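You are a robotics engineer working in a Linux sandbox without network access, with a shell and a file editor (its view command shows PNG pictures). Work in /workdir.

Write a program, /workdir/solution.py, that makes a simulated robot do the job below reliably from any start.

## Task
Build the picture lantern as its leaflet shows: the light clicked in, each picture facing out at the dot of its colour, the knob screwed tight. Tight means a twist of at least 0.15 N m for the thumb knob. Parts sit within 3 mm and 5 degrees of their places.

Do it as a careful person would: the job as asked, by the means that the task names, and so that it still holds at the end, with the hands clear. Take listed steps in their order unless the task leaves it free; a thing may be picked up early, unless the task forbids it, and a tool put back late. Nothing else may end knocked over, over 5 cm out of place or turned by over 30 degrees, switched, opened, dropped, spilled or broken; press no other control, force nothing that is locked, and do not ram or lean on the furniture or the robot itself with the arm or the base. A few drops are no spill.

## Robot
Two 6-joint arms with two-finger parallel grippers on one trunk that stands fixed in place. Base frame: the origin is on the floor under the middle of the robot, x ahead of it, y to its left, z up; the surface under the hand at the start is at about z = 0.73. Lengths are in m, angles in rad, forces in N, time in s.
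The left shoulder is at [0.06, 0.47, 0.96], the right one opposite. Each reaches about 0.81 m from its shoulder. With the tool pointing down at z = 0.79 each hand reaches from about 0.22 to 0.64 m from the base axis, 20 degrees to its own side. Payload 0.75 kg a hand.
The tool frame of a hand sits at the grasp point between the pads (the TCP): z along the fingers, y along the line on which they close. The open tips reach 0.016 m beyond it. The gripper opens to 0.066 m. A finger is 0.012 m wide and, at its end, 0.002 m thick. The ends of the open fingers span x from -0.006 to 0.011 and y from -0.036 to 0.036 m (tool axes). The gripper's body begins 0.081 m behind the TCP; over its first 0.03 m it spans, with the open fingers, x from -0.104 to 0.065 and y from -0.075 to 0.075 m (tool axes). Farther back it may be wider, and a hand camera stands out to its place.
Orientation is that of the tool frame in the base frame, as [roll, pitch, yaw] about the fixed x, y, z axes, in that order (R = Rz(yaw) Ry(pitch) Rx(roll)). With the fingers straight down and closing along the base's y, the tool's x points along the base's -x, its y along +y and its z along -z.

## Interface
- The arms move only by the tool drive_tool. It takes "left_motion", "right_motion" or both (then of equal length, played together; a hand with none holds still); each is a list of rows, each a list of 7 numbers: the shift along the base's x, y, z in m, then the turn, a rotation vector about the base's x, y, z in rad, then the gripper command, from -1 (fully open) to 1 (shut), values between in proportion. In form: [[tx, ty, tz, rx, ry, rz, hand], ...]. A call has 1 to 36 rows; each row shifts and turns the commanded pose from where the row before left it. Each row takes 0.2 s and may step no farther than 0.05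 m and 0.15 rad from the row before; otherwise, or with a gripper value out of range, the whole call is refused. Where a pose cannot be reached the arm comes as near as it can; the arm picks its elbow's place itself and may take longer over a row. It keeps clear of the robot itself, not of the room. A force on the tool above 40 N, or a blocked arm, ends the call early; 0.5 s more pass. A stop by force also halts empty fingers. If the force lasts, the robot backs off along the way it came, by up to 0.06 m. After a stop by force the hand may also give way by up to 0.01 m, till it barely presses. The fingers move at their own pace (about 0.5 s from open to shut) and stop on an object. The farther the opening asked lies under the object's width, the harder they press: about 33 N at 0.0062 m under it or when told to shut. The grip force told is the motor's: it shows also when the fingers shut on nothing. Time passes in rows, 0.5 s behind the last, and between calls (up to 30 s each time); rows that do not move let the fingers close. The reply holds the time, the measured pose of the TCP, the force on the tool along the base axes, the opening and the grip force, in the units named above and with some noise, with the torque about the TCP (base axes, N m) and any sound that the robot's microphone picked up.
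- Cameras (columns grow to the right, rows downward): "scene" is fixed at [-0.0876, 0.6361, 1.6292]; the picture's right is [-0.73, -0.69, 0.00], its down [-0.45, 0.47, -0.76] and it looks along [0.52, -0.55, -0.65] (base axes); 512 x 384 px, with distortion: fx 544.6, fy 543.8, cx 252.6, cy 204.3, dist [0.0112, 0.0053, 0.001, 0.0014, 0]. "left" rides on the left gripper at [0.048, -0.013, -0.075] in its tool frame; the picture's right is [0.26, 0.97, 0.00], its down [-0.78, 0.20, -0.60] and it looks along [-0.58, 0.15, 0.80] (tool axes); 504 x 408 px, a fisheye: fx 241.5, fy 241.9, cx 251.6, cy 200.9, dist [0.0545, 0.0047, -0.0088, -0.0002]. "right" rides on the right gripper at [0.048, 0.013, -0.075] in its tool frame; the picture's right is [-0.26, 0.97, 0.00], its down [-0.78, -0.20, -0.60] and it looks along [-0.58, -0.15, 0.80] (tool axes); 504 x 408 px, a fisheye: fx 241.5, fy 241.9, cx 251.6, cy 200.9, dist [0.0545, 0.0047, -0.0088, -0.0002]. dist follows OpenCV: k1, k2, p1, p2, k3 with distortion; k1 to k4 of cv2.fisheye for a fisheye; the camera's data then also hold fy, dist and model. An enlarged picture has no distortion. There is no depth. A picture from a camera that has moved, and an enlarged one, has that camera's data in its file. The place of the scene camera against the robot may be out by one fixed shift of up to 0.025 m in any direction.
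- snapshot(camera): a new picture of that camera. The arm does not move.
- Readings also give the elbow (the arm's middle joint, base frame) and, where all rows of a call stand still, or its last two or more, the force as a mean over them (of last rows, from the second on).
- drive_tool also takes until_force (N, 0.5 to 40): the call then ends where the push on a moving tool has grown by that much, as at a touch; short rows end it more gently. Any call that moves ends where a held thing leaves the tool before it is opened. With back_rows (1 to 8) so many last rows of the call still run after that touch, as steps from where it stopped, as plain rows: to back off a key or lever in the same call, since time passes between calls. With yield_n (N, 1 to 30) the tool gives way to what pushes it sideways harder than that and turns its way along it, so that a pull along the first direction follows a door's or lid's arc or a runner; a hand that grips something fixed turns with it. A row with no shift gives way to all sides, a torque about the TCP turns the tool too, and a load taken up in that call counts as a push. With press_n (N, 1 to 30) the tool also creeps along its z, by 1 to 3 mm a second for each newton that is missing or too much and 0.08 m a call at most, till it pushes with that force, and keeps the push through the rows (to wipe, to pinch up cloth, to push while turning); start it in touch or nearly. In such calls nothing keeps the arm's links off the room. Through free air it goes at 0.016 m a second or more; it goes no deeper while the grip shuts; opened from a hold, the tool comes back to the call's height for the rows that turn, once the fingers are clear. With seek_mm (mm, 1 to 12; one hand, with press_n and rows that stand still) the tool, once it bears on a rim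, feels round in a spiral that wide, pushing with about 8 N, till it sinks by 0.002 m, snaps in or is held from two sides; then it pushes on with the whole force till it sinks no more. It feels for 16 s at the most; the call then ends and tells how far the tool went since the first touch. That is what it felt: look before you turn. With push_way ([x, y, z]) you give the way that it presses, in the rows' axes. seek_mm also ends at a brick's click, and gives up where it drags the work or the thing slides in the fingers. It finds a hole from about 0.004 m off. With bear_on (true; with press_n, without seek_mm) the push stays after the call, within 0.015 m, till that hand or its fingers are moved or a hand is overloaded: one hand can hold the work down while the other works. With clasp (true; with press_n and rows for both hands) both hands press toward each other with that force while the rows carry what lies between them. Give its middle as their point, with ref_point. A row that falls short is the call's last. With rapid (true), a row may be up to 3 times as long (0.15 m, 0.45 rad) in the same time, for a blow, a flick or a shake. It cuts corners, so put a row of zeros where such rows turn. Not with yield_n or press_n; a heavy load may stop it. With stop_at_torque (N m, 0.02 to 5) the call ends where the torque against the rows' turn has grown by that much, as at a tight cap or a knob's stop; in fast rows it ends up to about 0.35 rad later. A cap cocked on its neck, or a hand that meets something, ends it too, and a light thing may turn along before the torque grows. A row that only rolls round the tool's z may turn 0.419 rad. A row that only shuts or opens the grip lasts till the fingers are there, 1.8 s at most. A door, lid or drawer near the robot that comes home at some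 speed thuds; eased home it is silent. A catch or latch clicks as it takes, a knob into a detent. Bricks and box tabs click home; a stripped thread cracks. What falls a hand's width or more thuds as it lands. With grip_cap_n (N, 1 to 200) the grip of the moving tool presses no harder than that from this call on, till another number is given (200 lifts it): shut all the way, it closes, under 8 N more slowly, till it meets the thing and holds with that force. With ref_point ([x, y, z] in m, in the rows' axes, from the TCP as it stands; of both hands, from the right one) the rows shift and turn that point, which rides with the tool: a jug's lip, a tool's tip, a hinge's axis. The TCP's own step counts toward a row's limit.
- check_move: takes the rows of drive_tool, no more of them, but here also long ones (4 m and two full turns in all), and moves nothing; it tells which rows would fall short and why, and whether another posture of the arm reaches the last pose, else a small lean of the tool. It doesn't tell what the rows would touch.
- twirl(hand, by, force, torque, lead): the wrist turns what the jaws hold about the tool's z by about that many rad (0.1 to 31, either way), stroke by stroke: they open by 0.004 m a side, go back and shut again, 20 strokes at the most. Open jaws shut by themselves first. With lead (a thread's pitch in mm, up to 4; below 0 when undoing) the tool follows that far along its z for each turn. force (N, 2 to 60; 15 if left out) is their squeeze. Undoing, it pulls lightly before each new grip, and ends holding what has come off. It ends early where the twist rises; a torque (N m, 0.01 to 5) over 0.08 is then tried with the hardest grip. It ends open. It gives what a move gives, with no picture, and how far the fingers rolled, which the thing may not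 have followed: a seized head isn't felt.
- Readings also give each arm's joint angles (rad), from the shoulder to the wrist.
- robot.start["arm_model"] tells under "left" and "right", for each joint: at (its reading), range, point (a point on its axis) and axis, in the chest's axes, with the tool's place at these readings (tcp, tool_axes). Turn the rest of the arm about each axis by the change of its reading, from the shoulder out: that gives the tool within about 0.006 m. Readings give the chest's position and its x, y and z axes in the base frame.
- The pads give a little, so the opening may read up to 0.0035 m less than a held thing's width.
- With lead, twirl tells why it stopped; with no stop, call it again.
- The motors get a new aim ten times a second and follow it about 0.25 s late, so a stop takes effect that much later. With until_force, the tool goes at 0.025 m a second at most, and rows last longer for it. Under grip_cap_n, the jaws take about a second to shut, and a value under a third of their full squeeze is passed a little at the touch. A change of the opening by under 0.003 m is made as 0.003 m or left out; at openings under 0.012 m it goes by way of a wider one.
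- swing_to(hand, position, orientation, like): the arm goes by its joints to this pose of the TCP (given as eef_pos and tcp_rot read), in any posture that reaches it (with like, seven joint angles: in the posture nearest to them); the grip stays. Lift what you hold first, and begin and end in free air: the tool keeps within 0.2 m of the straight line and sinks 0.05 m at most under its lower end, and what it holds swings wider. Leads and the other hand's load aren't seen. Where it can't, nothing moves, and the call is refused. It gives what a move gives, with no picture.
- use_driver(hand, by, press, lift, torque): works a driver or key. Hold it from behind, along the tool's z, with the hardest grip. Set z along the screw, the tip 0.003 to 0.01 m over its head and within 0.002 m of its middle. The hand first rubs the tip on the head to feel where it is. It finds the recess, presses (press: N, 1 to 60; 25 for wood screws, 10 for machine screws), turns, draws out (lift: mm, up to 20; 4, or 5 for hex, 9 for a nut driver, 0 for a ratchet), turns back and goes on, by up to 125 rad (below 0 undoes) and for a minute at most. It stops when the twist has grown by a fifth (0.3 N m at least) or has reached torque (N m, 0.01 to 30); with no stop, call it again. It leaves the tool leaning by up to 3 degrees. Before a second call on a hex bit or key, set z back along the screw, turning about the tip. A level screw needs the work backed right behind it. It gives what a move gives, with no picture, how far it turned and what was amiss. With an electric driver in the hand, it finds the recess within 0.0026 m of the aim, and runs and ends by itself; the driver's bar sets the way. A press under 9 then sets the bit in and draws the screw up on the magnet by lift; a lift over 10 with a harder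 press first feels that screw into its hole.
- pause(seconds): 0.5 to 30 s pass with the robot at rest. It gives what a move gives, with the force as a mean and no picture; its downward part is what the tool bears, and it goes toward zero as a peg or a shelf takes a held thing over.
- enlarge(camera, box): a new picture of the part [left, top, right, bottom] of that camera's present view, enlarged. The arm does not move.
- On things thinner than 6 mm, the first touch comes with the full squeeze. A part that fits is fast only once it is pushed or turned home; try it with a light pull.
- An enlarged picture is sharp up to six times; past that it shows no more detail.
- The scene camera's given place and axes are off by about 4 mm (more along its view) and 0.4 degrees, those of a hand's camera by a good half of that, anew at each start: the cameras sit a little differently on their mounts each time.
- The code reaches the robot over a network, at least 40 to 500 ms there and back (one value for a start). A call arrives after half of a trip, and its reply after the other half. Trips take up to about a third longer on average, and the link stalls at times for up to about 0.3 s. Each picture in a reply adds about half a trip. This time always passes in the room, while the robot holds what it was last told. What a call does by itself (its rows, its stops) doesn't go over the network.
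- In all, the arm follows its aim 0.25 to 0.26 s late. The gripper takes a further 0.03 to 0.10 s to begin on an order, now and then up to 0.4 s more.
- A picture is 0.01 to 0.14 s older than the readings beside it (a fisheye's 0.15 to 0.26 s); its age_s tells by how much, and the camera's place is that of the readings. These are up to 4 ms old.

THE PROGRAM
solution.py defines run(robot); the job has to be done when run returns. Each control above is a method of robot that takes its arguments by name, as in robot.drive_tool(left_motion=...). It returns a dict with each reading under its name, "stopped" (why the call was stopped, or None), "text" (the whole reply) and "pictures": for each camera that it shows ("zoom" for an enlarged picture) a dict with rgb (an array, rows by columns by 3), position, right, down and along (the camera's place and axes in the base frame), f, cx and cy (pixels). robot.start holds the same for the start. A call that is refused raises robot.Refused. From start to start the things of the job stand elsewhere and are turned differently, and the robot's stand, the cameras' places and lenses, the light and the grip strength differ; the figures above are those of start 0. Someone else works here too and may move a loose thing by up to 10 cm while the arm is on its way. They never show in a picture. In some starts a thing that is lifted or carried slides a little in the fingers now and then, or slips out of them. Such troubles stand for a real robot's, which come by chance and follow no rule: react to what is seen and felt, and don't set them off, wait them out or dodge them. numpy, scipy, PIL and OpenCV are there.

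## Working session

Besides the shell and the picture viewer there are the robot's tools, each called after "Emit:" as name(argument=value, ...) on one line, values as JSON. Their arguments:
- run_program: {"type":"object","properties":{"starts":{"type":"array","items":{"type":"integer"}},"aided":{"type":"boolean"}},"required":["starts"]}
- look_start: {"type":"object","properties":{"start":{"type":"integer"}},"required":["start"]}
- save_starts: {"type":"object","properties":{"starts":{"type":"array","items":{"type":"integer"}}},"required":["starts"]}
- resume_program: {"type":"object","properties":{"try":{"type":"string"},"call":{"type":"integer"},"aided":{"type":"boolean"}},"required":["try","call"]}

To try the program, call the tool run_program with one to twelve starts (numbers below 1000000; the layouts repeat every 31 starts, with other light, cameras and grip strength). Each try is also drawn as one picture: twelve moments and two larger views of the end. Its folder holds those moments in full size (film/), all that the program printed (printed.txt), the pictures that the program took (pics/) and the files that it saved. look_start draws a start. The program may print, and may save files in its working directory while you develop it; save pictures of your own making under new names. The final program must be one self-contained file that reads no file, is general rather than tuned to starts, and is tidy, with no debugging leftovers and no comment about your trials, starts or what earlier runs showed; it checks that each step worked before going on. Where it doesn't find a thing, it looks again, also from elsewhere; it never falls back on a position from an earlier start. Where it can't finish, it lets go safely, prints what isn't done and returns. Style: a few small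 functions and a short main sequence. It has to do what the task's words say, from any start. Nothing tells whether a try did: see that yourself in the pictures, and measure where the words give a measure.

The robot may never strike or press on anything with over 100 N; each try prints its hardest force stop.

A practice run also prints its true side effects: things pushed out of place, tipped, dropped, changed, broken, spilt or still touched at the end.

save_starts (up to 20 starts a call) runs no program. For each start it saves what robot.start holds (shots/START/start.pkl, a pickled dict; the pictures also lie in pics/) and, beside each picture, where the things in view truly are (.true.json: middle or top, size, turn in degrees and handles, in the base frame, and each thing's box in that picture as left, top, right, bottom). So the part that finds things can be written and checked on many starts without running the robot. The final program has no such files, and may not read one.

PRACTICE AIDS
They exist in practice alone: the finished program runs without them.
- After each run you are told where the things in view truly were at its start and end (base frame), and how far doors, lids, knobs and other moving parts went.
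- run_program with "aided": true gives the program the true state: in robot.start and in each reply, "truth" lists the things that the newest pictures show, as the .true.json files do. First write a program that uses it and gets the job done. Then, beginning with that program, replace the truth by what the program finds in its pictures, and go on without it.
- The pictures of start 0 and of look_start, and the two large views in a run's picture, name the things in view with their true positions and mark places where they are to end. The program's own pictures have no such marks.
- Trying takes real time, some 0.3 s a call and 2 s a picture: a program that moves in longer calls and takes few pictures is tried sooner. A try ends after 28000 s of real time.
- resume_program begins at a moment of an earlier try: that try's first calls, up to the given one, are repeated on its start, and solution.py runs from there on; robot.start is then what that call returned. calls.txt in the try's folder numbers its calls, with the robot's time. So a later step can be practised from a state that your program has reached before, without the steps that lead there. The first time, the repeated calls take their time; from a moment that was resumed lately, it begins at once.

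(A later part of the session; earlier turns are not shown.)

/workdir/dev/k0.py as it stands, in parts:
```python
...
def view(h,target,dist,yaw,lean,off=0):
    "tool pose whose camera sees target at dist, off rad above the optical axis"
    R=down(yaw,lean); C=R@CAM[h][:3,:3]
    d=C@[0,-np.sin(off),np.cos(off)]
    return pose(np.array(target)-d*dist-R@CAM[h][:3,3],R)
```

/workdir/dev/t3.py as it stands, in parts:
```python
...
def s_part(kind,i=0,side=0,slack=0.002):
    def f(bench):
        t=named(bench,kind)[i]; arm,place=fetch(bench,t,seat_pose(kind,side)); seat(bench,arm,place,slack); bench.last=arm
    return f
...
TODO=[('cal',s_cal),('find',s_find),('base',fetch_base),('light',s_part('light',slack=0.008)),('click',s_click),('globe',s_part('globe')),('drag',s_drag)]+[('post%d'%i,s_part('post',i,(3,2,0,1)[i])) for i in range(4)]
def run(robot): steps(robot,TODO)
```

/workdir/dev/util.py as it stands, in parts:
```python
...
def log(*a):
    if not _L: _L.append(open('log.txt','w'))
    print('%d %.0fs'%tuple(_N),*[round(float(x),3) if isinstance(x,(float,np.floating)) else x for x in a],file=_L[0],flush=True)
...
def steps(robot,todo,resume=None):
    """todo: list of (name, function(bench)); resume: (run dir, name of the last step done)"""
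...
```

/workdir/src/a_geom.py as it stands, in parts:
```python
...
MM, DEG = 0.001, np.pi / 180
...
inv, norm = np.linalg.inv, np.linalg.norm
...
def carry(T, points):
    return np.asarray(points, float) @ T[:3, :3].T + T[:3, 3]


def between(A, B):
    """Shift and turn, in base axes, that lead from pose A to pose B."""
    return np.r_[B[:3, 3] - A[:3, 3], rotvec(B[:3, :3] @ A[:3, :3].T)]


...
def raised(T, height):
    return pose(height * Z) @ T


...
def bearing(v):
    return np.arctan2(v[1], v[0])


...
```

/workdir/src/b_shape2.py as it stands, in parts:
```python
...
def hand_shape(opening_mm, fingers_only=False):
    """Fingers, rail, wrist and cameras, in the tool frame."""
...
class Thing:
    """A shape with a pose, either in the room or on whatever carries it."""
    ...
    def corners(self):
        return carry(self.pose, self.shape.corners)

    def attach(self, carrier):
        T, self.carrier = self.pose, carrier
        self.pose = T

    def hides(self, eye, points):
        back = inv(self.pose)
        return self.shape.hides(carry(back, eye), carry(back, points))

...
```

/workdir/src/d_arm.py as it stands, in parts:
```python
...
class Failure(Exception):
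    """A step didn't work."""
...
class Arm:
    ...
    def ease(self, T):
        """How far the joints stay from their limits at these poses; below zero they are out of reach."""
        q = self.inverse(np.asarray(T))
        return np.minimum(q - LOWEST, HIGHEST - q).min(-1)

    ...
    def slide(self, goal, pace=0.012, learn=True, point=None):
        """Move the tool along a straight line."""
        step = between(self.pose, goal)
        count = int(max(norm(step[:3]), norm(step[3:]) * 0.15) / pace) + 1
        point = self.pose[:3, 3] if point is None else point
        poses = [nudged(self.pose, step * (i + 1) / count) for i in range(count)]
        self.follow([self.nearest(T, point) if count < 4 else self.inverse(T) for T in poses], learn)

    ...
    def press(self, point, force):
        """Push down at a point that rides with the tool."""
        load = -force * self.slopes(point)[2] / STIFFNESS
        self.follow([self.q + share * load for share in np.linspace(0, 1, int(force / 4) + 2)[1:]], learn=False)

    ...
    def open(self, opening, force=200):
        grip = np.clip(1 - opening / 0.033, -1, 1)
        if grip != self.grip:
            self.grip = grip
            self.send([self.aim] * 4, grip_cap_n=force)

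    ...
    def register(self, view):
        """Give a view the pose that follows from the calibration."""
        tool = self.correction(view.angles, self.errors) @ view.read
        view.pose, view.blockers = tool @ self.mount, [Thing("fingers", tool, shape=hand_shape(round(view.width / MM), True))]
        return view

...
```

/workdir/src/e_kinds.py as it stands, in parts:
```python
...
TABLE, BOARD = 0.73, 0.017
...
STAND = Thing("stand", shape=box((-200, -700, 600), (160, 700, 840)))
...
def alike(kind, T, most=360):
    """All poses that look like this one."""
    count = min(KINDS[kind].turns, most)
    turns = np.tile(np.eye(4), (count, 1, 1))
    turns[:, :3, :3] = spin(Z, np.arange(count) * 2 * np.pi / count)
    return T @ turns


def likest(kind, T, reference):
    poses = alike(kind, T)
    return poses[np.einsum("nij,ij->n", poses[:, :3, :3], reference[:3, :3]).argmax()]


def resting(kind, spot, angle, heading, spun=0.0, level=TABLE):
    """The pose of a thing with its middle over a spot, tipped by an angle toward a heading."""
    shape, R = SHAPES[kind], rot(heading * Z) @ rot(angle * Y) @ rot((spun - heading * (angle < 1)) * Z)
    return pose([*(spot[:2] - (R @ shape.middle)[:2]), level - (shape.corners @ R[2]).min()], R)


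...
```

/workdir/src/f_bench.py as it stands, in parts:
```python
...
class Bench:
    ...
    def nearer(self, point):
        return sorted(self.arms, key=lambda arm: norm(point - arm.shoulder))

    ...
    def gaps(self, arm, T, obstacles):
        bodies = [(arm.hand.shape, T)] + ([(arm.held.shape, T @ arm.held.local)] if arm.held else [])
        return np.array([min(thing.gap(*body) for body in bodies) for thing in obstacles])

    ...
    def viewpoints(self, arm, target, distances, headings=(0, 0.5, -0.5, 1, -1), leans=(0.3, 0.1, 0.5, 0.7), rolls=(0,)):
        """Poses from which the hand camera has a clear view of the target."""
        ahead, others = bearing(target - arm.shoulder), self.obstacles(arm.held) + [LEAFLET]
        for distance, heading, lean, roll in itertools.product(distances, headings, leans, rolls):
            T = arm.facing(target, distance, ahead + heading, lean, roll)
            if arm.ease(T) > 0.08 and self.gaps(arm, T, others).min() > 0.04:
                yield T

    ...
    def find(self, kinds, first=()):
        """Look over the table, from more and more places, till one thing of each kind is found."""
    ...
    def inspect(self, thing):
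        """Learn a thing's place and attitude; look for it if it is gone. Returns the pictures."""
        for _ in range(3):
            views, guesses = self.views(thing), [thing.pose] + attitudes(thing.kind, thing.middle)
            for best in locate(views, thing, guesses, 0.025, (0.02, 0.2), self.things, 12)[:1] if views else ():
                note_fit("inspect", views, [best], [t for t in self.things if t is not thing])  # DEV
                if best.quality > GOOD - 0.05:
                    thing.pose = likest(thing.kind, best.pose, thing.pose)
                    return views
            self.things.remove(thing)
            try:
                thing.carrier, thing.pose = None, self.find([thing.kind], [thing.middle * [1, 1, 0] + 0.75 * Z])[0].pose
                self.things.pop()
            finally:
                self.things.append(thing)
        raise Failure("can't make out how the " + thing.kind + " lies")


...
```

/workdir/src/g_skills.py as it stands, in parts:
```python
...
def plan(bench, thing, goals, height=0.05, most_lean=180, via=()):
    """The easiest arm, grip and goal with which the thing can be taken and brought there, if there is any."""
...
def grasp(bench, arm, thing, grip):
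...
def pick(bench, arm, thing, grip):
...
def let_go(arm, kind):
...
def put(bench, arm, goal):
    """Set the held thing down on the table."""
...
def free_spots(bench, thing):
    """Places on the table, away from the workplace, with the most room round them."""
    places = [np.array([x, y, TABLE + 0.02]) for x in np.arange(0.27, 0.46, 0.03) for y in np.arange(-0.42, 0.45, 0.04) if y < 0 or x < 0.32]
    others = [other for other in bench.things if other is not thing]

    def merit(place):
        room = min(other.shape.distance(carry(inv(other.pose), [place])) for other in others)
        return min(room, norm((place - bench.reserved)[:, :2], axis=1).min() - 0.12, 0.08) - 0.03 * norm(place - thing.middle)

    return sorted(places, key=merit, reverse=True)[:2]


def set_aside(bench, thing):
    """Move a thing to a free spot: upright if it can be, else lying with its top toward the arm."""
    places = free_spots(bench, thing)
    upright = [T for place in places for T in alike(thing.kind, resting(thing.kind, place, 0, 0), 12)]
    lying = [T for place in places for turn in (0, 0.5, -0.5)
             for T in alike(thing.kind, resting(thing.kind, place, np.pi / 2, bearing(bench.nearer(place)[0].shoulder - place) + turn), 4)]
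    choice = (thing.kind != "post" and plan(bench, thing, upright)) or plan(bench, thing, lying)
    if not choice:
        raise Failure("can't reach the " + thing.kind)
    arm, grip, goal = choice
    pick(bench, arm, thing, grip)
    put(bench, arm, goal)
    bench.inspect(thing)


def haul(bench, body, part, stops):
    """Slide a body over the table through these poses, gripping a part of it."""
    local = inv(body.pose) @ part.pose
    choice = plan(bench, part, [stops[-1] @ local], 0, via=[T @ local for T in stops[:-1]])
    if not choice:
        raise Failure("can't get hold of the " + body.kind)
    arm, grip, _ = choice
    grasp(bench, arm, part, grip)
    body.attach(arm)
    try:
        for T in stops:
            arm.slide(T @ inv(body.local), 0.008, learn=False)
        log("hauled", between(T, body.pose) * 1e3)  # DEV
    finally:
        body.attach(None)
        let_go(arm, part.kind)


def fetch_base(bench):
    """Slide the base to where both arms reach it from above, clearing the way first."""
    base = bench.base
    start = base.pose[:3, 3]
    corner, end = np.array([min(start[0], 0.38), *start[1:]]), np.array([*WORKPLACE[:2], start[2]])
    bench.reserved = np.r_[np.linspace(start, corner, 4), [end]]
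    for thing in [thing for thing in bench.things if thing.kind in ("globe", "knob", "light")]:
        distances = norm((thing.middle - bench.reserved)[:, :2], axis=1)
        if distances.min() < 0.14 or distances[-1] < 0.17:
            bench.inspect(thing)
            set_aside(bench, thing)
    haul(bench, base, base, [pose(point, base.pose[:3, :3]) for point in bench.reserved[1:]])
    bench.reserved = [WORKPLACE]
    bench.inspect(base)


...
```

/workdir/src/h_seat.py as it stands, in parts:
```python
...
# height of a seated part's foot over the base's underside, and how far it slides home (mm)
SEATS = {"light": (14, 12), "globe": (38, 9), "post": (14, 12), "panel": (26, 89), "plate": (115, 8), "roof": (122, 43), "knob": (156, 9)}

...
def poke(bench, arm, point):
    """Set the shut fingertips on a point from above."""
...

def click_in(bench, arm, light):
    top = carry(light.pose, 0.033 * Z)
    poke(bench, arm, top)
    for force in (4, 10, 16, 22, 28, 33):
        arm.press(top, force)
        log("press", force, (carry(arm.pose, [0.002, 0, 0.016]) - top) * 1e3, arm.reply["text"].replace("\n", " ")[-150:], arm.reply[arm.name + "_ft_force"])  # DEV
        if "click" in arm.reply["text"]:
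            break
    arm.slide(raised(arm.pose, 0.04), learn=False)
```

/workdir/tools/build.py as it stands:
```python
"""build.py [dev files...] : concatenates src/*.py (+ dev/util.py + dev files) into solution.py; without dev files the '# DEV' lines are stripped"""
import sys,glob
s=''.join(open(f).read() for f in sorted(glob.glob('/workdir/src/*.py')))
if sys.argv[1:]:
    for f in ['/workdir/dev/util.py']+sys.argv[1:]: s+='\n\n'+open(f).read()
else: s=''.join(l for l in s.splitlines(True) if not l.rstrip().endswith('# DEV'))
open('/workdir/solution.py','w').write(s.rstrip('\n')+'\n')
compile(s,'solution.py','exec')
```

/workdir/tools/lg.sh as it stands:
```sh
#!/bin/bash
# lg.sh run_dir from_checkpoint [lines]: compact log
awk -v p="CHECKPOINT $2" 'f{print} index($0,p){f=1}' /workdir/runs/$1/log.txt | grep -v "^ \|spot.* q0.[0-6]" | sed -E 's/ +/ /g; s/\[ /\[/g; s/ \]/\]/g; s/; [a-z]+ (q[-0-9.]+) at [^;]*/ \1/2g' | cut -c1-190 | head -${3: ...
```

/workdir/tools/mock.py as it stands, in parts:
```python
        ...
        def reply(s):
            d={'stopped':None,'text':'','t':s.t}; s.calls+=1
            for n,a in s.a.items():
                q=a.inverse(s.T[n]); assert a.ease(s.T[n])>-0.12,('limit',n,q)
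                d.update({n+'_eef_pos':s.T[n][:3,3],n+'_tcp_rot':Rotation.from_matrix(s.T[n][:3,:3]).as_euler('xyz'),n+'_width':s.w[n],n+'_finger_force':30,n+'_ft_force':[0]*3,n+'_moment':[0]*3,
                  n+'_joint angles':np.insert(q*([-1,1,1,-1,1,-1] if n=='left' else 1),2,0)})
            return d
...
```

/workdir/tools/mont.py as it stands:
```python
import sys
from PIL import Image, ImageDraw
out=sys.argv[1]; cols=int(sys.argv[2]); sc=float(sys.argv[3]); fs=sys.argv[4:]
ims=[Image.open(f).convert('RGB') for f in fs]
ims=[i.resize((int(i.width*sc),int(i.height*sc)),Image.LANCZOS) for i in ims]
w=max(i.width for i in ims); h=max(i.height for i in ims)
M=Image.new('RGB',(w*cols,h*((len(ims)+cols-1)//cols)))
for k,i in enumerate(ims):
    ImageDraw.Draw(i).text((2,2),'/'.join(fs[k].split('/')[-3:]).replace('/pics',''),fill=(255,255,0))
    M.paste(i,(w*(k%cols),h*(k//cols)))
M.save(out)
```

```bash
cd /workdir && python3 - <<'E'
import re
p='src/g_skills.py'; s=open(p).read()
a=s.index('def set_aside'); b=s.index('def fetch_base')
s=s[:a]+'''def set_aside(bench, thing):
    """Move a thing to a free spot: upright if it can be, else lying so that the next grip can raise it."""
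    places, start = free_spots(bench, thing), thing.pose
    upright = [T for place in places[:3] for T in alike(thing.kind, resting(thing.kind, place, 0, 0), 12)]
    choice = thing.kind != "post" and plan(bench, thing, upright)
    for place, turn in itertools.product(places, (0, 0.5, -0.5)):
        if not choice:
            thing.pose = lying = resting(thing.kind, place, np.pi / 2, bearing(bench.nearer(place)[0].shoulder - place) + turn)
            handy, thing.pose = plan(bench, thing, upright), start
            choice = handy and plan(bench, thing, alike(thing.kind, lying, 12))
    if not choice:
        raise Failure("can't reach the " + thing.kind)
    arm, grip, goal = choice
    pick(bench, arm, thing, grip)
    put(bench, arm, goal)
    bench.inspect(thing)


def haul(bench, body, part, stops):
    """Slide a body over the table through these poses, gripping a part of it, anew where need be."""
    local = inv(body.pose) @ part.pose
    for count in range(len(stops), 0, -1):
        if choice := plan(bench, part, [stops[count - 1] @ local], 0, via=[T @ local for T in stops[:count - 1]]):
            break
    else:
        raise Failure("can't get hold of the " + body.kind)
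    arm, grip, _ = choice
    grasp(bench, arm, part, grip)
    body.attach(arm)
    try:
        for T in stops[:count]:
            arm.slide(T @ inv(body.local), 0.008, learn=False)
        log("hauled", between(T, body.pose) * 1e3)  # DEV
    finally:
        body.attach(None)
        let_go(arm, part.kind)
    if stops[count:]:
        haul(bench, body, part, stops[count:])


'''+s[b:]
s=s.replace("return sorted(places, key=merit, reverse=True)[:2]","return sorted(places, key=merit, reverse=True)[:12]")
open(p,'w').write(s)
E
python3 tools/build.py dev/t3.py; nproc; for s in 13 15 17 4 5 14; do python3 tools/mock.py $s & done; wait; for s in 13 15 17; do echo == $s; grep -v "^ " tmp/mock$s/log.txt | grep "plan\|NO ROUTE" | tail -12; done
```

```text
2
start 5: done
   calls 184 pics 102 t 370 cpu 7
start 14: done
   calls 208 pics 110 t 413 cpu 8
start 15: done
   calls 221 pics 113 t 434 cpu 8
start 4: done
   calls 210 pics 109 t 428 cpu 8
start 17: done
   calls 209 pics 111 t 407 cpu 8
start 13: done
   calls 231 pics 118 t 473 cpu 9
== 13
32 46s plan knob right 0.421 10.0 10.0
59 89s plan base left 2.096 30.0 30.0
86 140s plan light right 0.037 0.0 1.13
137 206s plan globe right 2.531 42.274 50.0
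137 206s plan globe right 0.052 0.0 0.0
170 260s plan globe right 2.423 33.099 60.25
201 294s plan post left 0.036 0.0 0.0
221 328s plan post left 0.077 0.146 1.13
254 365s plan post left 0.307 10.076 10.396
285 397s plan post left 0.051 0.146 1.13
317 434s plan post left 0.038 0.146 1.13
== 15
36 53s plan globe right 0.412 10.0 10.0
63 92s plan base left 2.866 40.0 40.0
77 115s plan base left 0.047 0.885 0.0
103 161s plan light right 0.009 0.0 0.229
154 226s plan globe right 0.008 0.031 0.229
186 259s plan post left 0.025 0.0 0.0
206 294s plan post left 0.043 0.188 0.229
239 331s plan post left 0.037 0.188 0.229
271 366s plan post left 0.272 10.101 9.796
302 399s plan post left 0.03 0.188 0.229
== 17
47 67s plan base left 2.177 30.0 30.0
61 93s plan base left 0.03 1.333 0.0
87 135s plan light right 0.067 0.0 0.272
138 200s plan globe right 0.242 10.0 9.957
169 229s plan post left 0.028 0.0 0.0
189 263s plan post left 0.288 9.987 9.846
222 297s plan post left 0.197 0.044 0.272
254 331s plan post left 0.034 0.044 0.272
286 366s plan post left 0.013 0.044 0.272
```

```bash
cd /workdir && sed -i 's/arm,place=fetch(bench,t,seat_pose(kind,side))/arm,place=fetch(bench,t,seat_pose(kind,side),30 if kind in ("light","globe") else 180)/' dev/t3.py && python3 tools/build.py dev/t3.py && python3 tools/mock.py 13 && grep plan tmp/mock13/log.txt | grep globe
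```

```text
start 13: done
   calls 258 pics 126 t 538 cpu 3
137 206s plan globe right 2.531 42.274 50.0
137 206s plan globe right 0.052 0.0 0.0
170 260s plan globe right 2.581 42.157 50.0
204 326s plan globe right 0.223 0.075 1.13
```

Emit:
run_program(starts=[0,1,15])

```text
start 0: the program ran to its end; ended at 368 s after 165 calls; force stops 1, the hardest at 41 N; side effects: lantern light is still touched; picture: runs/017_start0/film.png
truly, at the start (base frame, m): lantern base middle [0.574, -0.013, 0.743], turned 24.0 degrees; corner post middle [0.54, 0.325, 0.79], turned -90.0 degrees; corner post middle [0.54, 0.265, 0.79], turned -90.0 degrees; corner post middle [0.54, 0.205, 0.79], turned -90.0 degrees; corner post middle [0.54, 0.145, 0.79], turned -90.0 degrees; blue picture panel middle [0.683, 0.295, 0.779], turned -90.0 degrees; orange picture panel middle [0.61, 0.295, 0.779], turned -90.0 degrees; green picture panel middle [0.61, 0.175, 0.779], turned -90.0 degrees; purple picture panel middle [0.683, 0.175, 0.779], turned -90.0 degrees; light globe middle [0.467, -0.161, 0.751], turned 161.0 degrees; ceiling plate middle [0.65, -0.22, 0.772], turned -90.0 degrees; lantern roof middle [0.683, -0.416, 0.764], turned 143.0 degrees; light module middle [0.54, -0.385, 0.752], turned 180.0 degrees; thumb knob middle [0.48, -0.259, 0.739], turned -82.0 degrees
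truly, at the end (base frame, m): lantern base middle [0.299, -0.003, 0.743], turned 23.0 degrees; corner post middle [0.54, 0.325, 0.79], turned -90.0 degrees; corner post middle [0.54, 0.265, 0.79], turned -90.0 degrees; corner post middle [0.54, 0.205, 0.79], turned -90.0 degrees; corner post middle [0.54, 0.145, 0.79], turned -90.0 degrees; blue picture panel middle [0.683, 0.295, 0.779], turned -90.0 degrees; orange picture panel middle [0.61, 0.295, 0.779], turned -90.0 degrees; green picture panel middle [0.61, 0.175, 0.779], turned -90.0 degrees; purple picture panel middle [0.683, 0.175, 0.779], turned -90.0 degrees; light globe middle [0.467, -0.161, 0.751], turned 161.0 degrees; ceiling plate middle [0.65, -0.22, 0.772], turned -90.0 degrees; lantern roof middle [0.683, -0.416, 0.764], turned 143.0 degrees; light module middle [0.299, -0.003, 0.76], turned -129.0 degrees; thumb knob middle [0.48, -0.259, 0.739], turned -82.0 degrees; lantern wall board middle [0.61, 0.235, 0.738], turned -90.0 degrees; lantern roof board middle [0.61, -0.295, 0.738], turned -90.0 degrees
FAILED in click Failure('stopped in row 7 (right hand): the force on the tool passed its limit at 41 N (the readings are from after the stop); the commanded pose is now the measured one')

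start 1: the program ran to its end; ended at 210 s after 128 calls; force stops 0; side effects: none; picture: runs/017_start1/film.png
truly, at the start (base frame, m): lantern base middle [0.571, 0.111, 0.743], turned -93.0 degrees; corner post middle [0.49, 0.425, 0.79], turned -90.0 degrees; corner post middle [0.49, 0.365, 0.79], turned -90.0 degrees; corner post middle [0.49, 0.305, 0.79], turned -90.0 degrees; corner post middle [0.49, 0.245, 0.79], turned -90.0 degrees; blue picture panel middle [0.632, 0.395, 0.779], turned -90.0 degrees; orange picture panel middle [0.56, 0.395, 0.779], turned -90.0 degrees; green picture panel middle [0.56, 0.275, 0.779], turned -90.0 degrees; purple picture panel middle [0.632, 0.275, 0.779], turned -90.0 degrees; light globe middle [0.416, -0.163, 0.751], turned 178.0 degrees; ceiling plate middle [0.602, -0.134, 0.772], turned -90.0 degrees; lantern roof middle [0.654, -0.344, 0.764], turned -56.0 degrees; light module middle [0.493, -0.3, 0.752], turned -180.0 degrees; thumb knob middle [0.457, 0.048, 0.739], turned 165.0 degrees; lantern roof board middle [0.562, -0.21, 0.738], turned -90.0 degrees; lantern wall board middle [0.56, 0.335, 0.738], turned -90.0 degrees
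truly, at the end (base frame, m): lantern base middle [0.571, 0.111, 0.743], turned -93.0 degrees; corner post middle [0.49, 0.425, 0.79], turned -90.0 degrees; corner post middle [0.49, 0.365, 0.79], turned -90.0 degrees; corner post middle [0.49, 0.305, 0.79], turned -90.0 degrees; corner post middle [0.49, 0.245, 0.79], turned -90.0 degrees; blue picture panel middle [0.632, 0.395, 0.779], turned -90.0 degrees; orange picture panel middle [0.56, 0.395, 0.779], turned -90.0 degrees; green picture panel middle [0.56, 0.275, 0.779], turned -90.0 degrees; purple picture panel middle [0.632, 0.275, 0.779], turned -90.0 degrees; light globe middle [0.416, -0.163, 0.751], turned 178.0 degrees; ceiling plate middle [0.602, -0.134, 0.772], turned -90.0 degrees; lantern roof middle [0.654, -0.344, 0.764], turned -56.0 degrees; light module middle [0.493, -0.3, 0.752], turned -180.0 degrees; thumb knob middle [0.457, 0.048, 0.739], turned 165.0 degrees; lantern roof board middle [0.562, -0.21, 0.738], turned -90.0 degrees; lantern wall board middle [0.56, 0.335, 0.738], turned -90.0 degrees
FAILED in base Failure("can't reach the knob")

start 15: the program ran to its end; ended at 464 s after 238 calls; force stops 1, the hardest at 44 N; side effects: none; picture: runs/017_start15/film.png
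truly, at the start (base frame, m): lantern base middle [0.59, 0.029, 0.743], turned -82.0 degrees; corner post middle [0.501, 0.371, 0.79], turned -95.0 degrees; corner post middle [0.496, 0.311, 0.79], turned -95.0 degrees; corner post middle [0.491, 0.252, 0.79], turned -95.0 degrees; corner post middle [0.487, 0.192, 0.79], turned -95.0 degrees; blue picture panel middle [0.641, 0.33, 0.779], turned -95.0 degrees; orange picture panel middle [0.569, 0.336, 0.779], turned -95.0 degrees; green picture panel middle [0.559, 0.216, 0.779], turned -95.0 degrees; purple picture panel middle [0.631, 0.21, 0.779], turned -95.0 degrees; light globe middle [0.423, -0.035, 0.751], turned 161.0 degrees; ceiling plate middle [0.556, -0.176, 0.772], turned 141.0 degrees; lantern roof middle [0.611, -0.362, 0.764], turned -149.0 degrees; light module middle [0.49, -0.335, 0.752], turned 180.0 degrees; thumb knob middle [0.422, -0.235, 0.739], turned 12.0 degrees; lantern roof board middle [0.56, -0.245, 0.738], turned -90.0 degrees; lantern wall board middle [0.564, 0.276, 0.738], turned -95.0 degrees
truly, at the end (base frame, m): lantern base middle [0.304, 0.01, 0.743], turned -81.0 degrees; corner post middle [0.501, 0.371, 0.79], turned -95.0 degrees; corner post middle [0.496, 0.311, 0.79], turned -95.0 degrees; corner post middle [0.491, 0.252, 0.79], turned -95.0 degrees; corner post middle [0.487, 0.192, 0.79], turned -95.0 degrees; blue picture panel middle [0.641, 0.33, 0.779], turned -95.0 degrees; orange picture panel middle [0.569, 0.336, 0.779], turned -95.0 degrees; green picture panel middle [0.559, 0.216, 0.779], turned -95.0 degrees; purple picture panel middle [0.631, 0.21, 0.779], turned -95.0 degrees; light globe middle [0.275, -0.222, 0.751], turned -115.0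 degrees; ceiling plate middle [0.556, -0.176, 0.772], turned 141.0 degrees; lantern roof middle [0.611, -0.362, 0.764], turned -149.0 degrees; light module middle [0.304, 0.01, 0.761], turned -125.0 degrees; thumb knob middle [0.422, -0.235, 0.739], turned 12.0 degrees; lantern wall board middle [0.564, 0.276, 0.738], turned -95.0 degrees; lantern roof board middle [0.56, -0.245, 0.738], turned -90.0 degrees
FAILED in click Failure('stopped in row 10 (right hand): the force on the tool passed its limit at 44 N (the readings are from after the stop); the commanded pose is now the measured one')
```

```bash
cd /workdir; tools/lg.sh 017_start0 base 70; echo; tools/lg.sh 017_start1 find 30; echo;  tools/lg.sh 017_start15 light 12
```

```text
121 286s inspect [118, 121] light q0.99 at [545.1 -381.5 735.2] tilt 1.8 yaw 1.0;
121 286s plan light right 0.032 1.843 0.487
124 292s refit [124] light q0.97 at [544.3 -381.4 737.7] tilt 1.2 yaw 47.1; [-0.82 0.09 2.56 16.95 3.92 2.18]
126 294s refit [126] light q0.97 at [543.4 -381.3 738.4] tilt 0.4 yaw 47.3; [-0.88 0.09 0.71 10.88 17.99 4.66]
128 298s at grip [-0.15 -0.13 -0.12 0.79 0.76 2.02]
129 300s shut 42.2 32.9 [0.72 -0.33 0.01 3.08 0.35 -2.04]
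132 304s refit [132] light q0.94 at [544.3 -381.4 779.] tilt 0.4 yaw 47.2; [0.56 -0. 0.07 -2.77 -1.64 -2.06]
135 311s refit [135] base q0.98 at [302.6 -0.5 729.1] tilt 0.3 yaw 23.3; [1.02 0.35 0.28 -11.19 -0.21 -0.89]
138 319s refit [138] light q0.94 at [307. 0.6 780.] tilt 0.2 yaw 97.9; [0.12 0.15 -1.42 -4.98 5.12 0.34]
140 319s observe [139, 140] light q0.95 at [307. 0.4 779.8] tilt 0.3 yaw 98.2; base q0.97 at [301.7 -2. 730.3] tilt 0.4 yaw 23.2; mis [-0.69 -1.38 1.01]
146 328s observe [145, 146] light q0.96 at [300.8 -0.9 760.] tilt 0.5 yaw 98.1; base q0.98 at [301.5 -1.8 730.4] tilt 0.4 yaw 23.2; mis [-0.8 -1.24 1.15]
146 328s align [0.76 0.54 15.53 -3.02 0.41 -2.18]
147 331s sink [0.69 -0.38 12.35 -4.61 2.14 2.8]
148 339s rubbed [-0.95 0.12 8.09 -5.14 10.71 6.95]
149 341s sink [-0.36 -0.32 5.36 0.07 -0.87 3.39]
151 341s observe [150, 151] light q0.98 at [301.5 -2. 749.9] tilt 0.6 yaw 98.3; base q0.97 at [301.8 -1.9 730.5] tilt 0.5 yaw 23.2; mis [-0.68 -1.43 1.28]
151 341s seated? [-0.22 0.27 5.34 9.12 1.41 1.88]
156 349s observe [155, 156] light q0.98 at [301.8 -1.7 750.5] tilt 0.5 yaw 98.7; base q0.98 at [301.7 -2.2 730.9] tilt 0.4 yaw 23.2; mis [-0.5 -1.79 1.65]
156 349s released [0.44 -0.15 5.61 -7.7 -7.27 8.22]
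156 349s CHECKPOINT light 156
162 361s press 4 [1.02 1.12 4.38] about the tool's z of: [2.967, -2.967] chest position: [-0.0002, -0.0001, 0.96] chest axes: [[1.0, 0.0, 0.0001], [0.0, 1.0, 0.0], [-0.0001, 0.0, 1.0]] [-1.7
163 363s SOUND snap
163 363s press 10 [2.16 -0.35 0.83] ol's z of: [2.967, -2.967] chest position: [-0.0002, -0.0001, 0.96] chest axes: [[1.0, 0.0, 0.0002], [0.0, 1.0, 0.0], [-0.0002, 0.0, 1.0]] heard: snap [2.
164 365s press 16 [1.43 0.55 0.36] ut the tool's z of: [2.967, -2.967] chest position: [-0.0004, 0.0, 0.96] chest axes: [[1.0, 0.0, 0.0003], [0.0, 1.0, -0.0001], [-0.0003, 0.0001, 1.0]] [1.8
165 368s STOPPED stopped in row 7 (right hand): the force on the tool passed its limit at 41 N (the readings are from after the stop); the commanded pose is now the measured one
165 368s Traceback (most recent call last):
<run_path>.Failure: stopped in row 7 (right hand): the force on the tool passed its limit at 41 N (the readings are from after the stop); the commanded pose is now the measured one


128 209s inspect [125, 128] knob q0.96 at [447.4 51.6 724.4] tilt 4.4 yaw 0.6;
128 209s Traceback (most recent call last):
<run_path>.Failure: can't reach the knob


234 455s press 4 [-0.58 -1.18 3.52] bout the tool's z of: [2.967, -2.967] chest position: [0.0001, -0.0001, 0.9601] chest axes: [[1.0, 0.0, 0.0001], [0.0, 1.0, 0.0], [-0.0001, 0.0, 1.0]] [1.
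235 456s SOUND snap
235 456s press 10 [-1.16 -2.16 0.61] z of: [2.967, -2.967] chest position: [0.0001, -0.0, 0.9601] chest axes: [[1.0, 0.0, 0.0001], [0.0, 1.0, -0.0001], [-0.0001, 0.0001, 1.0]] heard: snap [1
236 459s press 16 [-0.96 -1.51 0.16] ut the tool's z of: [2.967, -2.967] chest position: [-0.0, -0.0, 0.9601] chest axes: [[1.0, 0.0, 0.0002], [0.0, 1.0, -0.0001], [-0.0002, 0.0001, 1.0]] [4
237 461s press 22 [-1.06 -1.44 0.09] the tool's z of: [2.967, -2.967] chest position: [-0.0001, -0.0, 0.9601] chest axes: [[1.0, 0.0, 0.0003], [0.0, 1.0, -0.0002], [-0.0003, 0.0002, 1.0]] [1
238 464s STOPPED stopped in row 10 (right hand): the force on the tool passed its limit at 44 N (the readings are from after the stop); the commanded pose is now the measured one
238 464s Traceback (most recent call last):
<run_path>.Failure: stopped in row 10 (right hand): the force on the tool passed its limit at 44 N (the readings are from after the stop); the commanded pose is now the measured one
```

```bash
cd /workdir && grep -h -A1 "calibration" runs/017_start*/log.txt | sed -E 's/ +/ /g' | cut -c1-330; grep -h "press" runs/017_start*/log.txt | sed -E 's/.*(press [0-9]+).*(\[[^[]*)$/\1 \2/' ; grep -h "inspect\|spot" runs/017_start1/log.txt | sed -E 's/ +/ /g' | grep -v "q0.[0-6]" | cut -c1-150; cat runs/017_start0/ck.txt
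```

```text
69 170s calibration 14 [ 7.63 -5.51 7.27 4.17 -1.25 7.89 -1.88 -1.77 -1.65 -0.55 0.41 -1.19 0.63 20.93 -29.75 -57.26 1.83 -4.01 -2.25 -0.57 0.92 4.02 -0.24 0.13 -0.87 -0.87] [0.59 0.4 0.4 0.72 0.68 0.46]
69 170s True
--
79 146s calibration 13 [ -9.6 0.18 1.3 36.71 53.77 45.59 4.45 -11.25 -4.31 -4.05 7.31 -3.76 3.85 2.14 21.24 -51.38 -0.18 -2.73 -1.96 -2.24 -27.66 19.58 -0.15 0.36 -0.31 -51.72] [0.94 0.9 0.46 0.59 0.88 0.61]
79 146s True
--
75 174s calibration 14 [ 31.14 -2.44 7.27 -69.14 45.04 -5.48 6.2 6.55 -0.22 1.43 -7.48 -4.69 5.22 29.62 19.8 -18.33 -1.11 -0.42 1.25 -2.62 -8.16 5.61 -0.04 0.18 0.18 61.39] [0.71 1.17 0.64 0.59 0.55 0.25]
75 174s True
press 4 [-1.7, -0.3, 10.4]
press 10 [2.4, 7.1, 17.1]
press 16 [1.8, 6.2, 30.4]
    arm.press(top, force)
  File "solution.py", line 592, in press
press 4 [1.0, 2.7, 9.4]
press 10 [1.0, 0.8, 16.0]
press 16 [4.8, 10.4, 28.7]
press 22 [1.6, 4.6, 37.1]
    arm.press(top, force)
  File "solution.py", line 592, in press
15 17s spot [15] base q0.93 at [590. 93.2 749.2] tilt 5.7 yaw 90.2; 0.652 0.823 True
36 53s spot [36] kit q0.86 at [559.9 311.6 723. ] tilt 5.0 yaw 2.9; 0.96 0.28 True
85 164s inspect [82, 85] kit q0.80 at [547.9 335.9 728.3] tilt 0.2 yaw 0.5;
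89 174s spot [89] roof q0.97 at [ 645.4 -339.7 747.8] tilt 0.1 yaw 33.9; 0.998 0.932 True
90 174s spot [90] plate q0.86 at [ 594.5 -128.5 746.2] tilt 1.4 yaw 0.7; 0.804 0.732 True
97 174s spot [97] knob q0.72 at [ 377. -597.4 744.4] tilt 46.5 yaw 1.0; 0.985 0.339 True
99 174s spot [99] knob q0.81 at [495.4 29.3 742.8] tilt 42.0 yaw 0.3; 0.991 0.425 True
100 174s spot [100] tray q0.83 at [ 552. -206.9 732.8] tilt 3.3 yaw 0.3; 0.331 0.726 True
107 185s spot [107] light q0.81 at [ 482.3 -296.3 739.9] tilt 0.4 yaw -0.1; 0.696 0.381 True
108 185s spot [108] globe q0.96 at [ 406.7 -161.2 730.8] tilt 1.2 yaw -0.6; 0.992 0.766 True
110 185s spot [110] tray q0.94 at [ 553.4 -208. 728.9] tilt 0.1 yaw 0.8; 0.714 0.781 True
117 193s spot [117] knob q0.94 at [445.5 45.9 726.6] tilt 0.5 yaw 0.6; 0.986 1.0 True
123 200s spot [123] light q0.92 at [ 482.7 -298.3 736. ] tilt 0.5 yaw -0.1; 0.758 0.369 True
128 209s inspect [125, 128] knob q0.96 at [447.4 51.6 724.4] tilt 4.4 yaw 0.6;
cal 69 170.4
find 93 216.9
base 115 270.1
light 156 348.6
```

```bash
cd /workdir && python3 - <<'E'
p='src/f_bench.py'; s=open(p).read()
s=s.replace("""                    thing.pose = likest(thing.kind, best.pose, thing.pose)
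                    return views""","""                    thing.pose = raised(likest(thing.kind, best.pose, thing.pose), max(0, TABLE - best.corners[:, 2].min()))
                    return views""")
open(p,'w').write(s)
p='src/h_seat.py'; s=open(p).read()
a=s.index('def click_in')
s=s[:a]+'''def click_in(bench, arm, light):
    """Press on the light, harder and harder, till it snaps in."""
    top = carry(light.pose, 0.033 * Z)
    poke(bench, arm, top)
    try:
        for force in range(4, 30, 3):
            arm.press(top, force)
            log("press", force, (carry(arm.pose, [0.002, 0, 0.016]) - top) * 1e3, arm.reply[arm.name + "_ft_force"])  # DEV
            if "snap" in arm.reply["text"] or "click" in arm.reply["text"]:
                break
    except Failure:
        pass
    arm.slide(raised(arm.pose, 0.04), learn=False)
    arm.open(0.066)
'''
open(p,'w').write(s)
p='dev/t3.py'; s=open(p).read()
s=s.replace("def run(robot): steps(robot,TODO)","def run(robot): steps(robot,TODO,('017_start0','light'))")
open(p,'w').write(s)
E
python3 tools/build.py dev/t3.py
```

```text
(no output)
```

Emit:
resume_program(try="017_start0", call=156)

```text
start 0: the program ran to its end; ended at 763 s after 205 calls; force stops 0; side effects: lantern post1 is still touched; picture: runs/018_start0/film.png
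truly, at the start (base frame, m): lantern base middle [0.574, -0.013, 0.743], turned 24.0 degrees; corner post middle [0.54, 0.325, 0.79], turned -90.0 degrees; corner post middle [0.54, 0.265, 0.79], turned -90.0 degrees; corner post middle [0.54, 0.205, 0.79], turned -90.0 degrees; corner post middle [0.54, 0.145, 0.79], turned -90.0 degrees; blue picture panel middle [0.683, 0.295, 0.779], turned -90.0 degrees; orange picture panel middle [0.61, 0.295, 0.779], turned -90.0 degrees; green picture panel middle [0.61, 0.175, 0.779], turned -90.0 degrees; purple picture panel middle [0.683, 0.175, 0.779], turned -90.0 degrees; light globe middle [0.467, -0.161, 0.751], turned 161.0 degrees; ceiling plate middle [0.65, -0.22, 0.772], turned -90.0 degrees; lantern roof middle [0.683, -0.416, 0.764], turned 143.0 degrees; light module middle [0.54, -0.385, 0.752], turned 180.0 degrees; thumb knob middle [0.48, -0.259, 0.739], turned -82.0 degrees
truly, at the end (base frame, m): lantern base middle [0.299, -0.003, 0.743], turned 22.0 degrees; corner post middle [0.454, 0.42, 0.832], turned -96.0 degrees; corner post middle [0.324, 0.057, 0.799], turned -158.0 degrees; corner post middle [0.274, -0.063, 0.799], turned -157.0 degrees; corner post middle [0.359, -0.027, 0.799], turned -158.0 degrees; blue picture panel middle [0.591, 0.374, 0.779], turned -96.0 degrees; orange picture panel middle [0.519, 0.382, 0.779], turned -96.0 degrees; green picture panel middle [0.506, 0.263, 0.779], turned -96.0 degrees; purple picture panel middle [0.578, 0.255, 0.779], turned -96.0 degrees; light globe middle [0.299, -0.002, 0.791], turned -164.0 degrees; ceiling plate middle [0.65, -0.22, 0.772], turned -90.0 degrees; lantern roof middle [0.683, -0.416, 0.764], turned 143.0 degrees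; light module middle [0.299, -0.003, 0.761], turned -129.0 degrees; thumb knob middle [0.48, -0.259, 0.739], turned -82.0 degrees; lantern wall board middle [0.512, 0.323, 0.738], turned -96.0 degrees
FAILED in post3 Failure("the base isn't where it was")
```

```bash
cd /workdir; cat runs/018_start0/ck.txt; grep -v "^ " runs/018_start0/log.txt | sed -E 's/ +/ /g; s/\[ /\[/g; s/ \]/\]/g; s/ at \[[^;]*;//g' | grep -v "at grip\|refit" | cut -c1-130; tail -20 runs/018_start0/log.txt | grep refit | cut -c1-200
```

```text
click 167 367.2
globe 210 451.3
drag 230 496.8
post0 271 587.7
post1 314 678.0
post2 347 735.2
161 359s press 4 [-0.53 0.1 4.55] [-0.6, -3.3, 10.1]
162 361s press 7 [-0.54 0.1 4.45] [1.0, 1.2, 15.7]
163 363s SOUND snap
163 363s press 10 [-1.44 -0.58 1.12] [3.7, 4.8, 16.9]
167 367s observe [166, 167] light q0.98 base q0.98 mis [-0.58 -1.49 1.17]
167 367s [-0.17 0.17 1.85 11.47 -36.76 0.54]
167 367s CHECKPOINT click 167
173 382s inspect [170, 173] globe q0.98
173 382s plan globe right 0.018 0.661 0.231
182 399s shut 37.4 33.4 [-0.8 -0.68 -0.83 -3.8 -5.02 -2.91]
192 412s observe [191, 192] globe q0.93 base q0.97 light q0.94 mis [-0.57 -1.02 1.86]
197 418s observe [196, 197] globe q0.94 base q0.98 light q0.95 mis [-0.9 -0.94 2.11]
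197 418s align [0.69 0.27 13.43 0.01 0.34 4.92]
198 422s sink [0.61 -1.49 4.18 -8.61 -2.02 -6.22]
199 424s sink [-0.03 -0.53 2.79 -6.14 -0.01 -6.32]
200 432s rubbed [0.67 -0.81 1.44 -5.03 -6.91 -4.93]
201 434s sink [0.36 -0.5 1.46 -7.07 -5.36 -0.03]
202 442s rubbed [0.6 -0.52 1.15 -5.88 -8.54 0.16]
203 444s sink [0.39 -0.39 0.98 -2.71 -2.28 -0.11]
205 444s observe [204, 205] globe q0.93 base q0.97 light q0.91 mis [-0.72 -0.97 2.22]
205 444s seated? [-0.42 0.21 1.08 8.57 6.24 1.12]
210 451s observe [209, 210] globe q0.98 base q0.97 light q0.92 mis [-0.57 -0.69 2.46]
210 451s released [-0.67 0.11 1.52 -13.64 -9.77 -7.66]
210 451s CHECKPOINT globe 210
210 451s plan post left 0.044 0.229 0.229
219 470s shut 17.0 32.8 [0.27 -0.19 -1.09 -11.79 3.62 0.86]
220 475s hauled [4.04 -3.68 3.89 -8.66 -10.59 -5.09]
230 497s inspect [227, 230] kit q0.76
230 497s CHECKPOINT drag 230
230 497s plan post left 0.275 10.128 9.752
239 518s shut 17.0 33.2 [-0.47 1.01 -0.83 4.82 -2.04 2.48]
251 537s observe [250, 251] post q0.88 base q0.97 light q0.84 globe q0.94 mis [0.11 1.4 0.06]
257 546s observe [256, 257] post q0.86 base q0.97 light q0.80 globe q0.94 mis [-0.1 1.27 0.35]
257 546s align [1.5 -0.71 17.81 -7.75 -1.24 3.58]
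258 549s sink [0.11 0.32 7.78 -1.6 -2.62 -3.16]
259 551s sink [1.12 0.7 1. 1.34 -7.59 -0.67]
260 560s rubbed [1.18 0.72 1.02 5.43 -12.59 -3.88]
261 561s sink [1.11 0.54 1.01 3.45 -7.59 -5.25]
262 569s rubbed [0.75 0.26 1.12 7.33 -11.62 -10.49]
263 571s sink [0.92 0.09 1.11 3.46 -7.6 -2.25]
264 579s rubbed [0.82 0.34 1.02 8.34 -12.6 -8.3]
266 579s observe [265, 266] post q0.91 base q0.97 light q0.81 globe q0.91 mis [0.11 1.03 0.28]
266 579s seated? [0.2 -0.11 1.02 5.74 2.33 -8.53]
271 588s observe [270, 271] post q0.90 base q0.96 light q0.82 globe q0.93 mis [0.63 1.47 -0.59]
271 588s released [-0.13 -0.25 1.19 3.55 2.12 -1.37]
271 588s CHECKPOINT post0 271
271 588s plan post left 0.261 10.128 10.058
282 609s shut 17.0 33.0 [-0.83 1.07 -1.43 0.42 -0.19 -0.32]
293 628s observe [292, 293] post q0.84 base q0.94 light q0.83 globe q0.89 post q0.86 mis [-0.12 0.81 1.56]
298 635s observe [297, 298] post q0.88 base q0.95 light q0.83 globe q0.88 post q0.86 mis [-0.06 1.13 1.53]
298 635s align [1.63 -0.13 15.62 -0.09 -1.98 -0.45]
301 638s observe [300, 301] post q0.88 base q0.96 light q0.83 globe q0.89 post q0.86 mis [-0.22 1.05 1.61]
301 638s align [0.19 -1.17 15.91 -2.26 3.1 -4.45]
302 642s sink [0.57 0.71 11.48 3.63 -2.17 4.8]
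303 650s rubbed [-3.88 0.05 3.4 3.43 9.81 9.69]
304 652s sink [-1.22 -0.13 1.6 3.56 0.82 7.69]
305 660s rubbed [-0.93 -0.24 1.71 8.55 -4.09 10.59]
306 662s sink [-1.16 -0.4 1.9 1.61 0.79 5.35]
307 670s rubbed [-0.22 -0.24 1.89 -3.35 -4.28 12.43]
309 670s observe [308, 309] post q0.91 base q0.95 light q0.80 globe q0.80 post q0.85 mis [-0.13 1.12 1.67]
309 670s seated? [0.25 -0.22 1.49 -3.62 15.49 12.47]
314 678s observe [313, 314] post q0.87 base q0.94 light q0.79 globe q0.81 post q0.83 mis [0.07 1.62 1.98]
314 678s released [0.26 -0.12 1.35 -0.94 -0.05 14.75]
314 678s CHECKPOINT post1 314
314 678s plan post left 0.03 1.117 0.25
323 697s shut 16.8 32.3 [-0.7 -0.42 -0.97 1.22 5.54 0.07]
334 715s observe [333, 334] post q0.90 base q0.93 light q0.87 globe q0.91 post q0.85 post q0.89 mis [0.83 1.59 0.05]
338 721s observe [337, 338] post q0.89 base q0.92 light q0.79 globe q0.93 post q0.85 post q0.88 mis [0.69 1.32 0.52]
338 721s align [-0.23 0.07 15.23 -0.3 3.81 0.52]
339 725s sink [0.46 0.2 5.49 1.27 -3.8 1.04]
340 726s sink [0.58 0.42 0.7 1.26 -5.79 0.99]
342 726s observe [341, 342] post q0.91 base q0.92 light q0.81 globe q0.93 post q0.86 post q0.89 mis [0.71 1.23 0.74]
342 726s seated? [0.47 -0.13 0.47 0.75 0.81 -0.01]
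347 735s observe [346, 347] post q0.93 base q0.92 light q0.86 globe q0.92 post q0.86 post q0.89 mis [0.88 1.45 0.51]
347 735s released [0.3 -0.04 0.9 1.45 0.65 -11.63]
347 735s CHECKPOINT post2 347
347 735s plan post left 0.014 0.989 0.301
356 754s shut 17.0 33.3 [-0.18 1.18 0.01 -4.37 0.61 9.87]
361 762s Traceback (most recent call last):
<run_path>.Failure: the base isn't where it was

361 762s refit [361] base q0.42 at [301.3  -0.7 729.2] tilt 0.1 yaw 23.0; [ 0.04 -0.94 -1.58  4.25  1.6   2.48]
    refit(bench, watcher, bench.base, 0.02, (0.01, 0.05))
  File "solution.py", line 978, in refit
```

```bash
cd /workdir && ls runs/018_start0/o | tail -4; python3 tools/mont.py tmp/a.png 1 1 runs/018_start0/o/0361_* runs/018_start0/o/0342_observe*png 2>&1 | tail -1; python3 tools/mont.py tmp/a.png 1 1 runs/018_start0/o/0361_*png runs/018_start0/o/0342_observe*png
```

```text
0359_refit_post_45.pkl
0359_refit_post_45.png
0361_refit_base_46.pkl
0361_refit_base_46.png
PIL.UnidentifiedImageError: cannot identify image file 'runs/018_start0/o/0361_refit_base_46.pkl'
```

View /workdir/tmp/a.png

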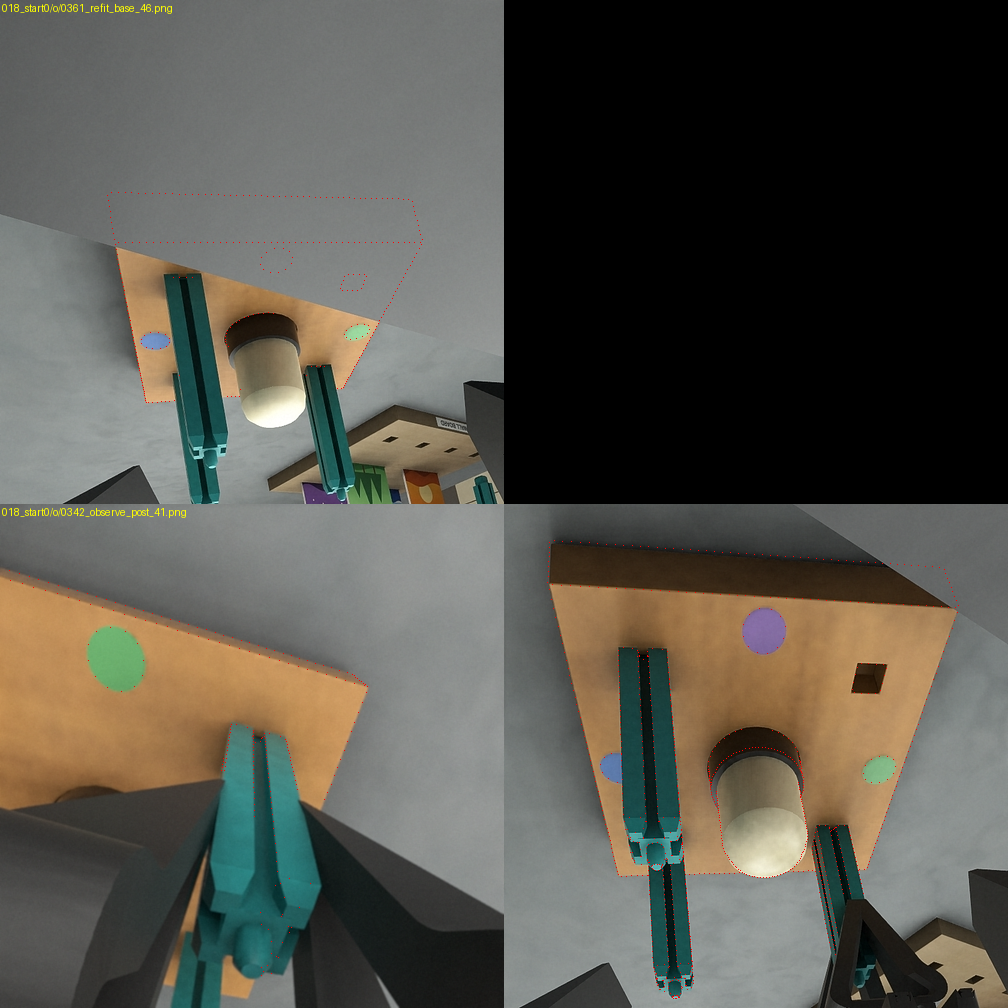

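```bash
cd /workdir && python3 - <<'E'
p='src/d_arm.py'; s=open(p).read()
s=s.replace("""view.pose, view.blockers = tool @ self.mount, [Thing("fingers", tool, shape=hand_shape(round(view.width / MM), True))]""",
"""view.pose, view.blockers = tool @ self.mount, [Thing("fingers", tool, shape=hand_shape(round(view.width / MM), True)), STAND]""")
open(p,'w').write(s)
p='src/f_bench.py'; s=open(p).read()
s=s.replace("""            if arm.ease(T) > 0.08 and self.gaps(arm, T, others).min() > 0.04:
                yield T""","""            screened = STAND.hides((T @ arm.mount)[:3, 3], np.array([[target[0] - 0.06, target[1], TABLE + 0.02]]))[0]
            if arm.ease(T) > 0.08 and not screened and self.gaps(arm, T, others).min() > 0.04:
                yield T""")
s=s.replace("""                thing.carrier, thing.pose = None, self.find([thing.kind], [thing.middle * [1, 1, 0] + 0.75 * Z])[0].pose
                self.things.pop()
""","""                found, = self.find([thing.kind], [thing.middle * [1, 1, 0] + 0.75 * Z])
                thing.carrier, thing.pose = None, likest(thing.kind, found.pose, thing.pose)
                self.things.remove(found)
""")
open(p,'w').write(s)
p='src/h_seat.py'; s=open(p).read()
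s=s.replace('"globe": (38, 9), "post": (14, 12)','"globe": (39.5, 8), "post": (15, 12)')
open(p,'w').write(s)
E
sed -n 1,25p tools/meas.py; ls runs/*/o/*inspect_kit*png | head -30
```

```text
import sys; sys.path.insert(0,'/workdir/src')
import glob
for _f in sorted(glob.glob('/workdir/src/*.py')): exec(compile(open(_f).read(),_f,'exec'))
import pickle
def load(f):
    d=pickle.load(open(f,'rb')); return d
def K(p): return np.array([[p['f'],0,p['cx']],[0,p.get('fy',p['f']),p['cy']],[0,0,1]])
def camT(p): return pose(p['position'],Rotation.from_matrix(np.c_[p['right'],p['down'],p['along']]).as_matrix())
def draw(view,items,sc=2):
    im=cv2.resize(view.rgb[...,::-1].astype(np.uint8),None,fx=sc,fy=sc,interpolation=cv2.INTER_CUBIC)
    for sh,T,col in items:
        p,_=sh.seen(carry(inv(T),view.pose[:3,3]))
        for u in view.project(carry(T,p)):
            if np.all(np.abs(u)<5000): cv2.circle(im,tuple(np.round((u+.5)*sc-.5).astype(int)),1,col,-1)
    return im
def rectify(view,T,z,half,res):
    g=np.arange(-half,half+1e-9,res)
    P=np.stack([*np.meshgrid(g,-g),np.full((len(g),len(g)),z)],-1)*MM
    return view.sample(view.project(carry(T,P)),view.rgb)[...,::-1].astype(np.uint8)
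def mont(ims,cols,f):
    h=max(i.shape[0] for i in ims); w=max(i.shape[1] for i in ims)
    M=np.zeros((h*((len(ims)+cols-1)//cols),w*cols,3),np.uint8)
    for k,i in enumerate(ims): M[h*(k//cols):h*(k//cols)+i.shape[0],w*(k%cols):w*(k%cols)+i.shape[1]]=i
    cv2.imwrite(f,M)
def pnp(v,P,U):
runs/012_start0/o/0085_inspect_kit_12.png
runs/012_start8/o/0067_inspect_kit_7.png
runs/013_start0/o/0077_inspect_kit_10.png
runs/013_start8/o/0069_inspect_kit_7.png
runs/017_start0/o/0077_inspect_kit_10.png
runs/017_start1/o/0085_inspect_kit_11.png
runs/017_start15/o/0083_inspect_kit_10.png
runs/018_start0/o/0230_inspect_kit_14.png
```

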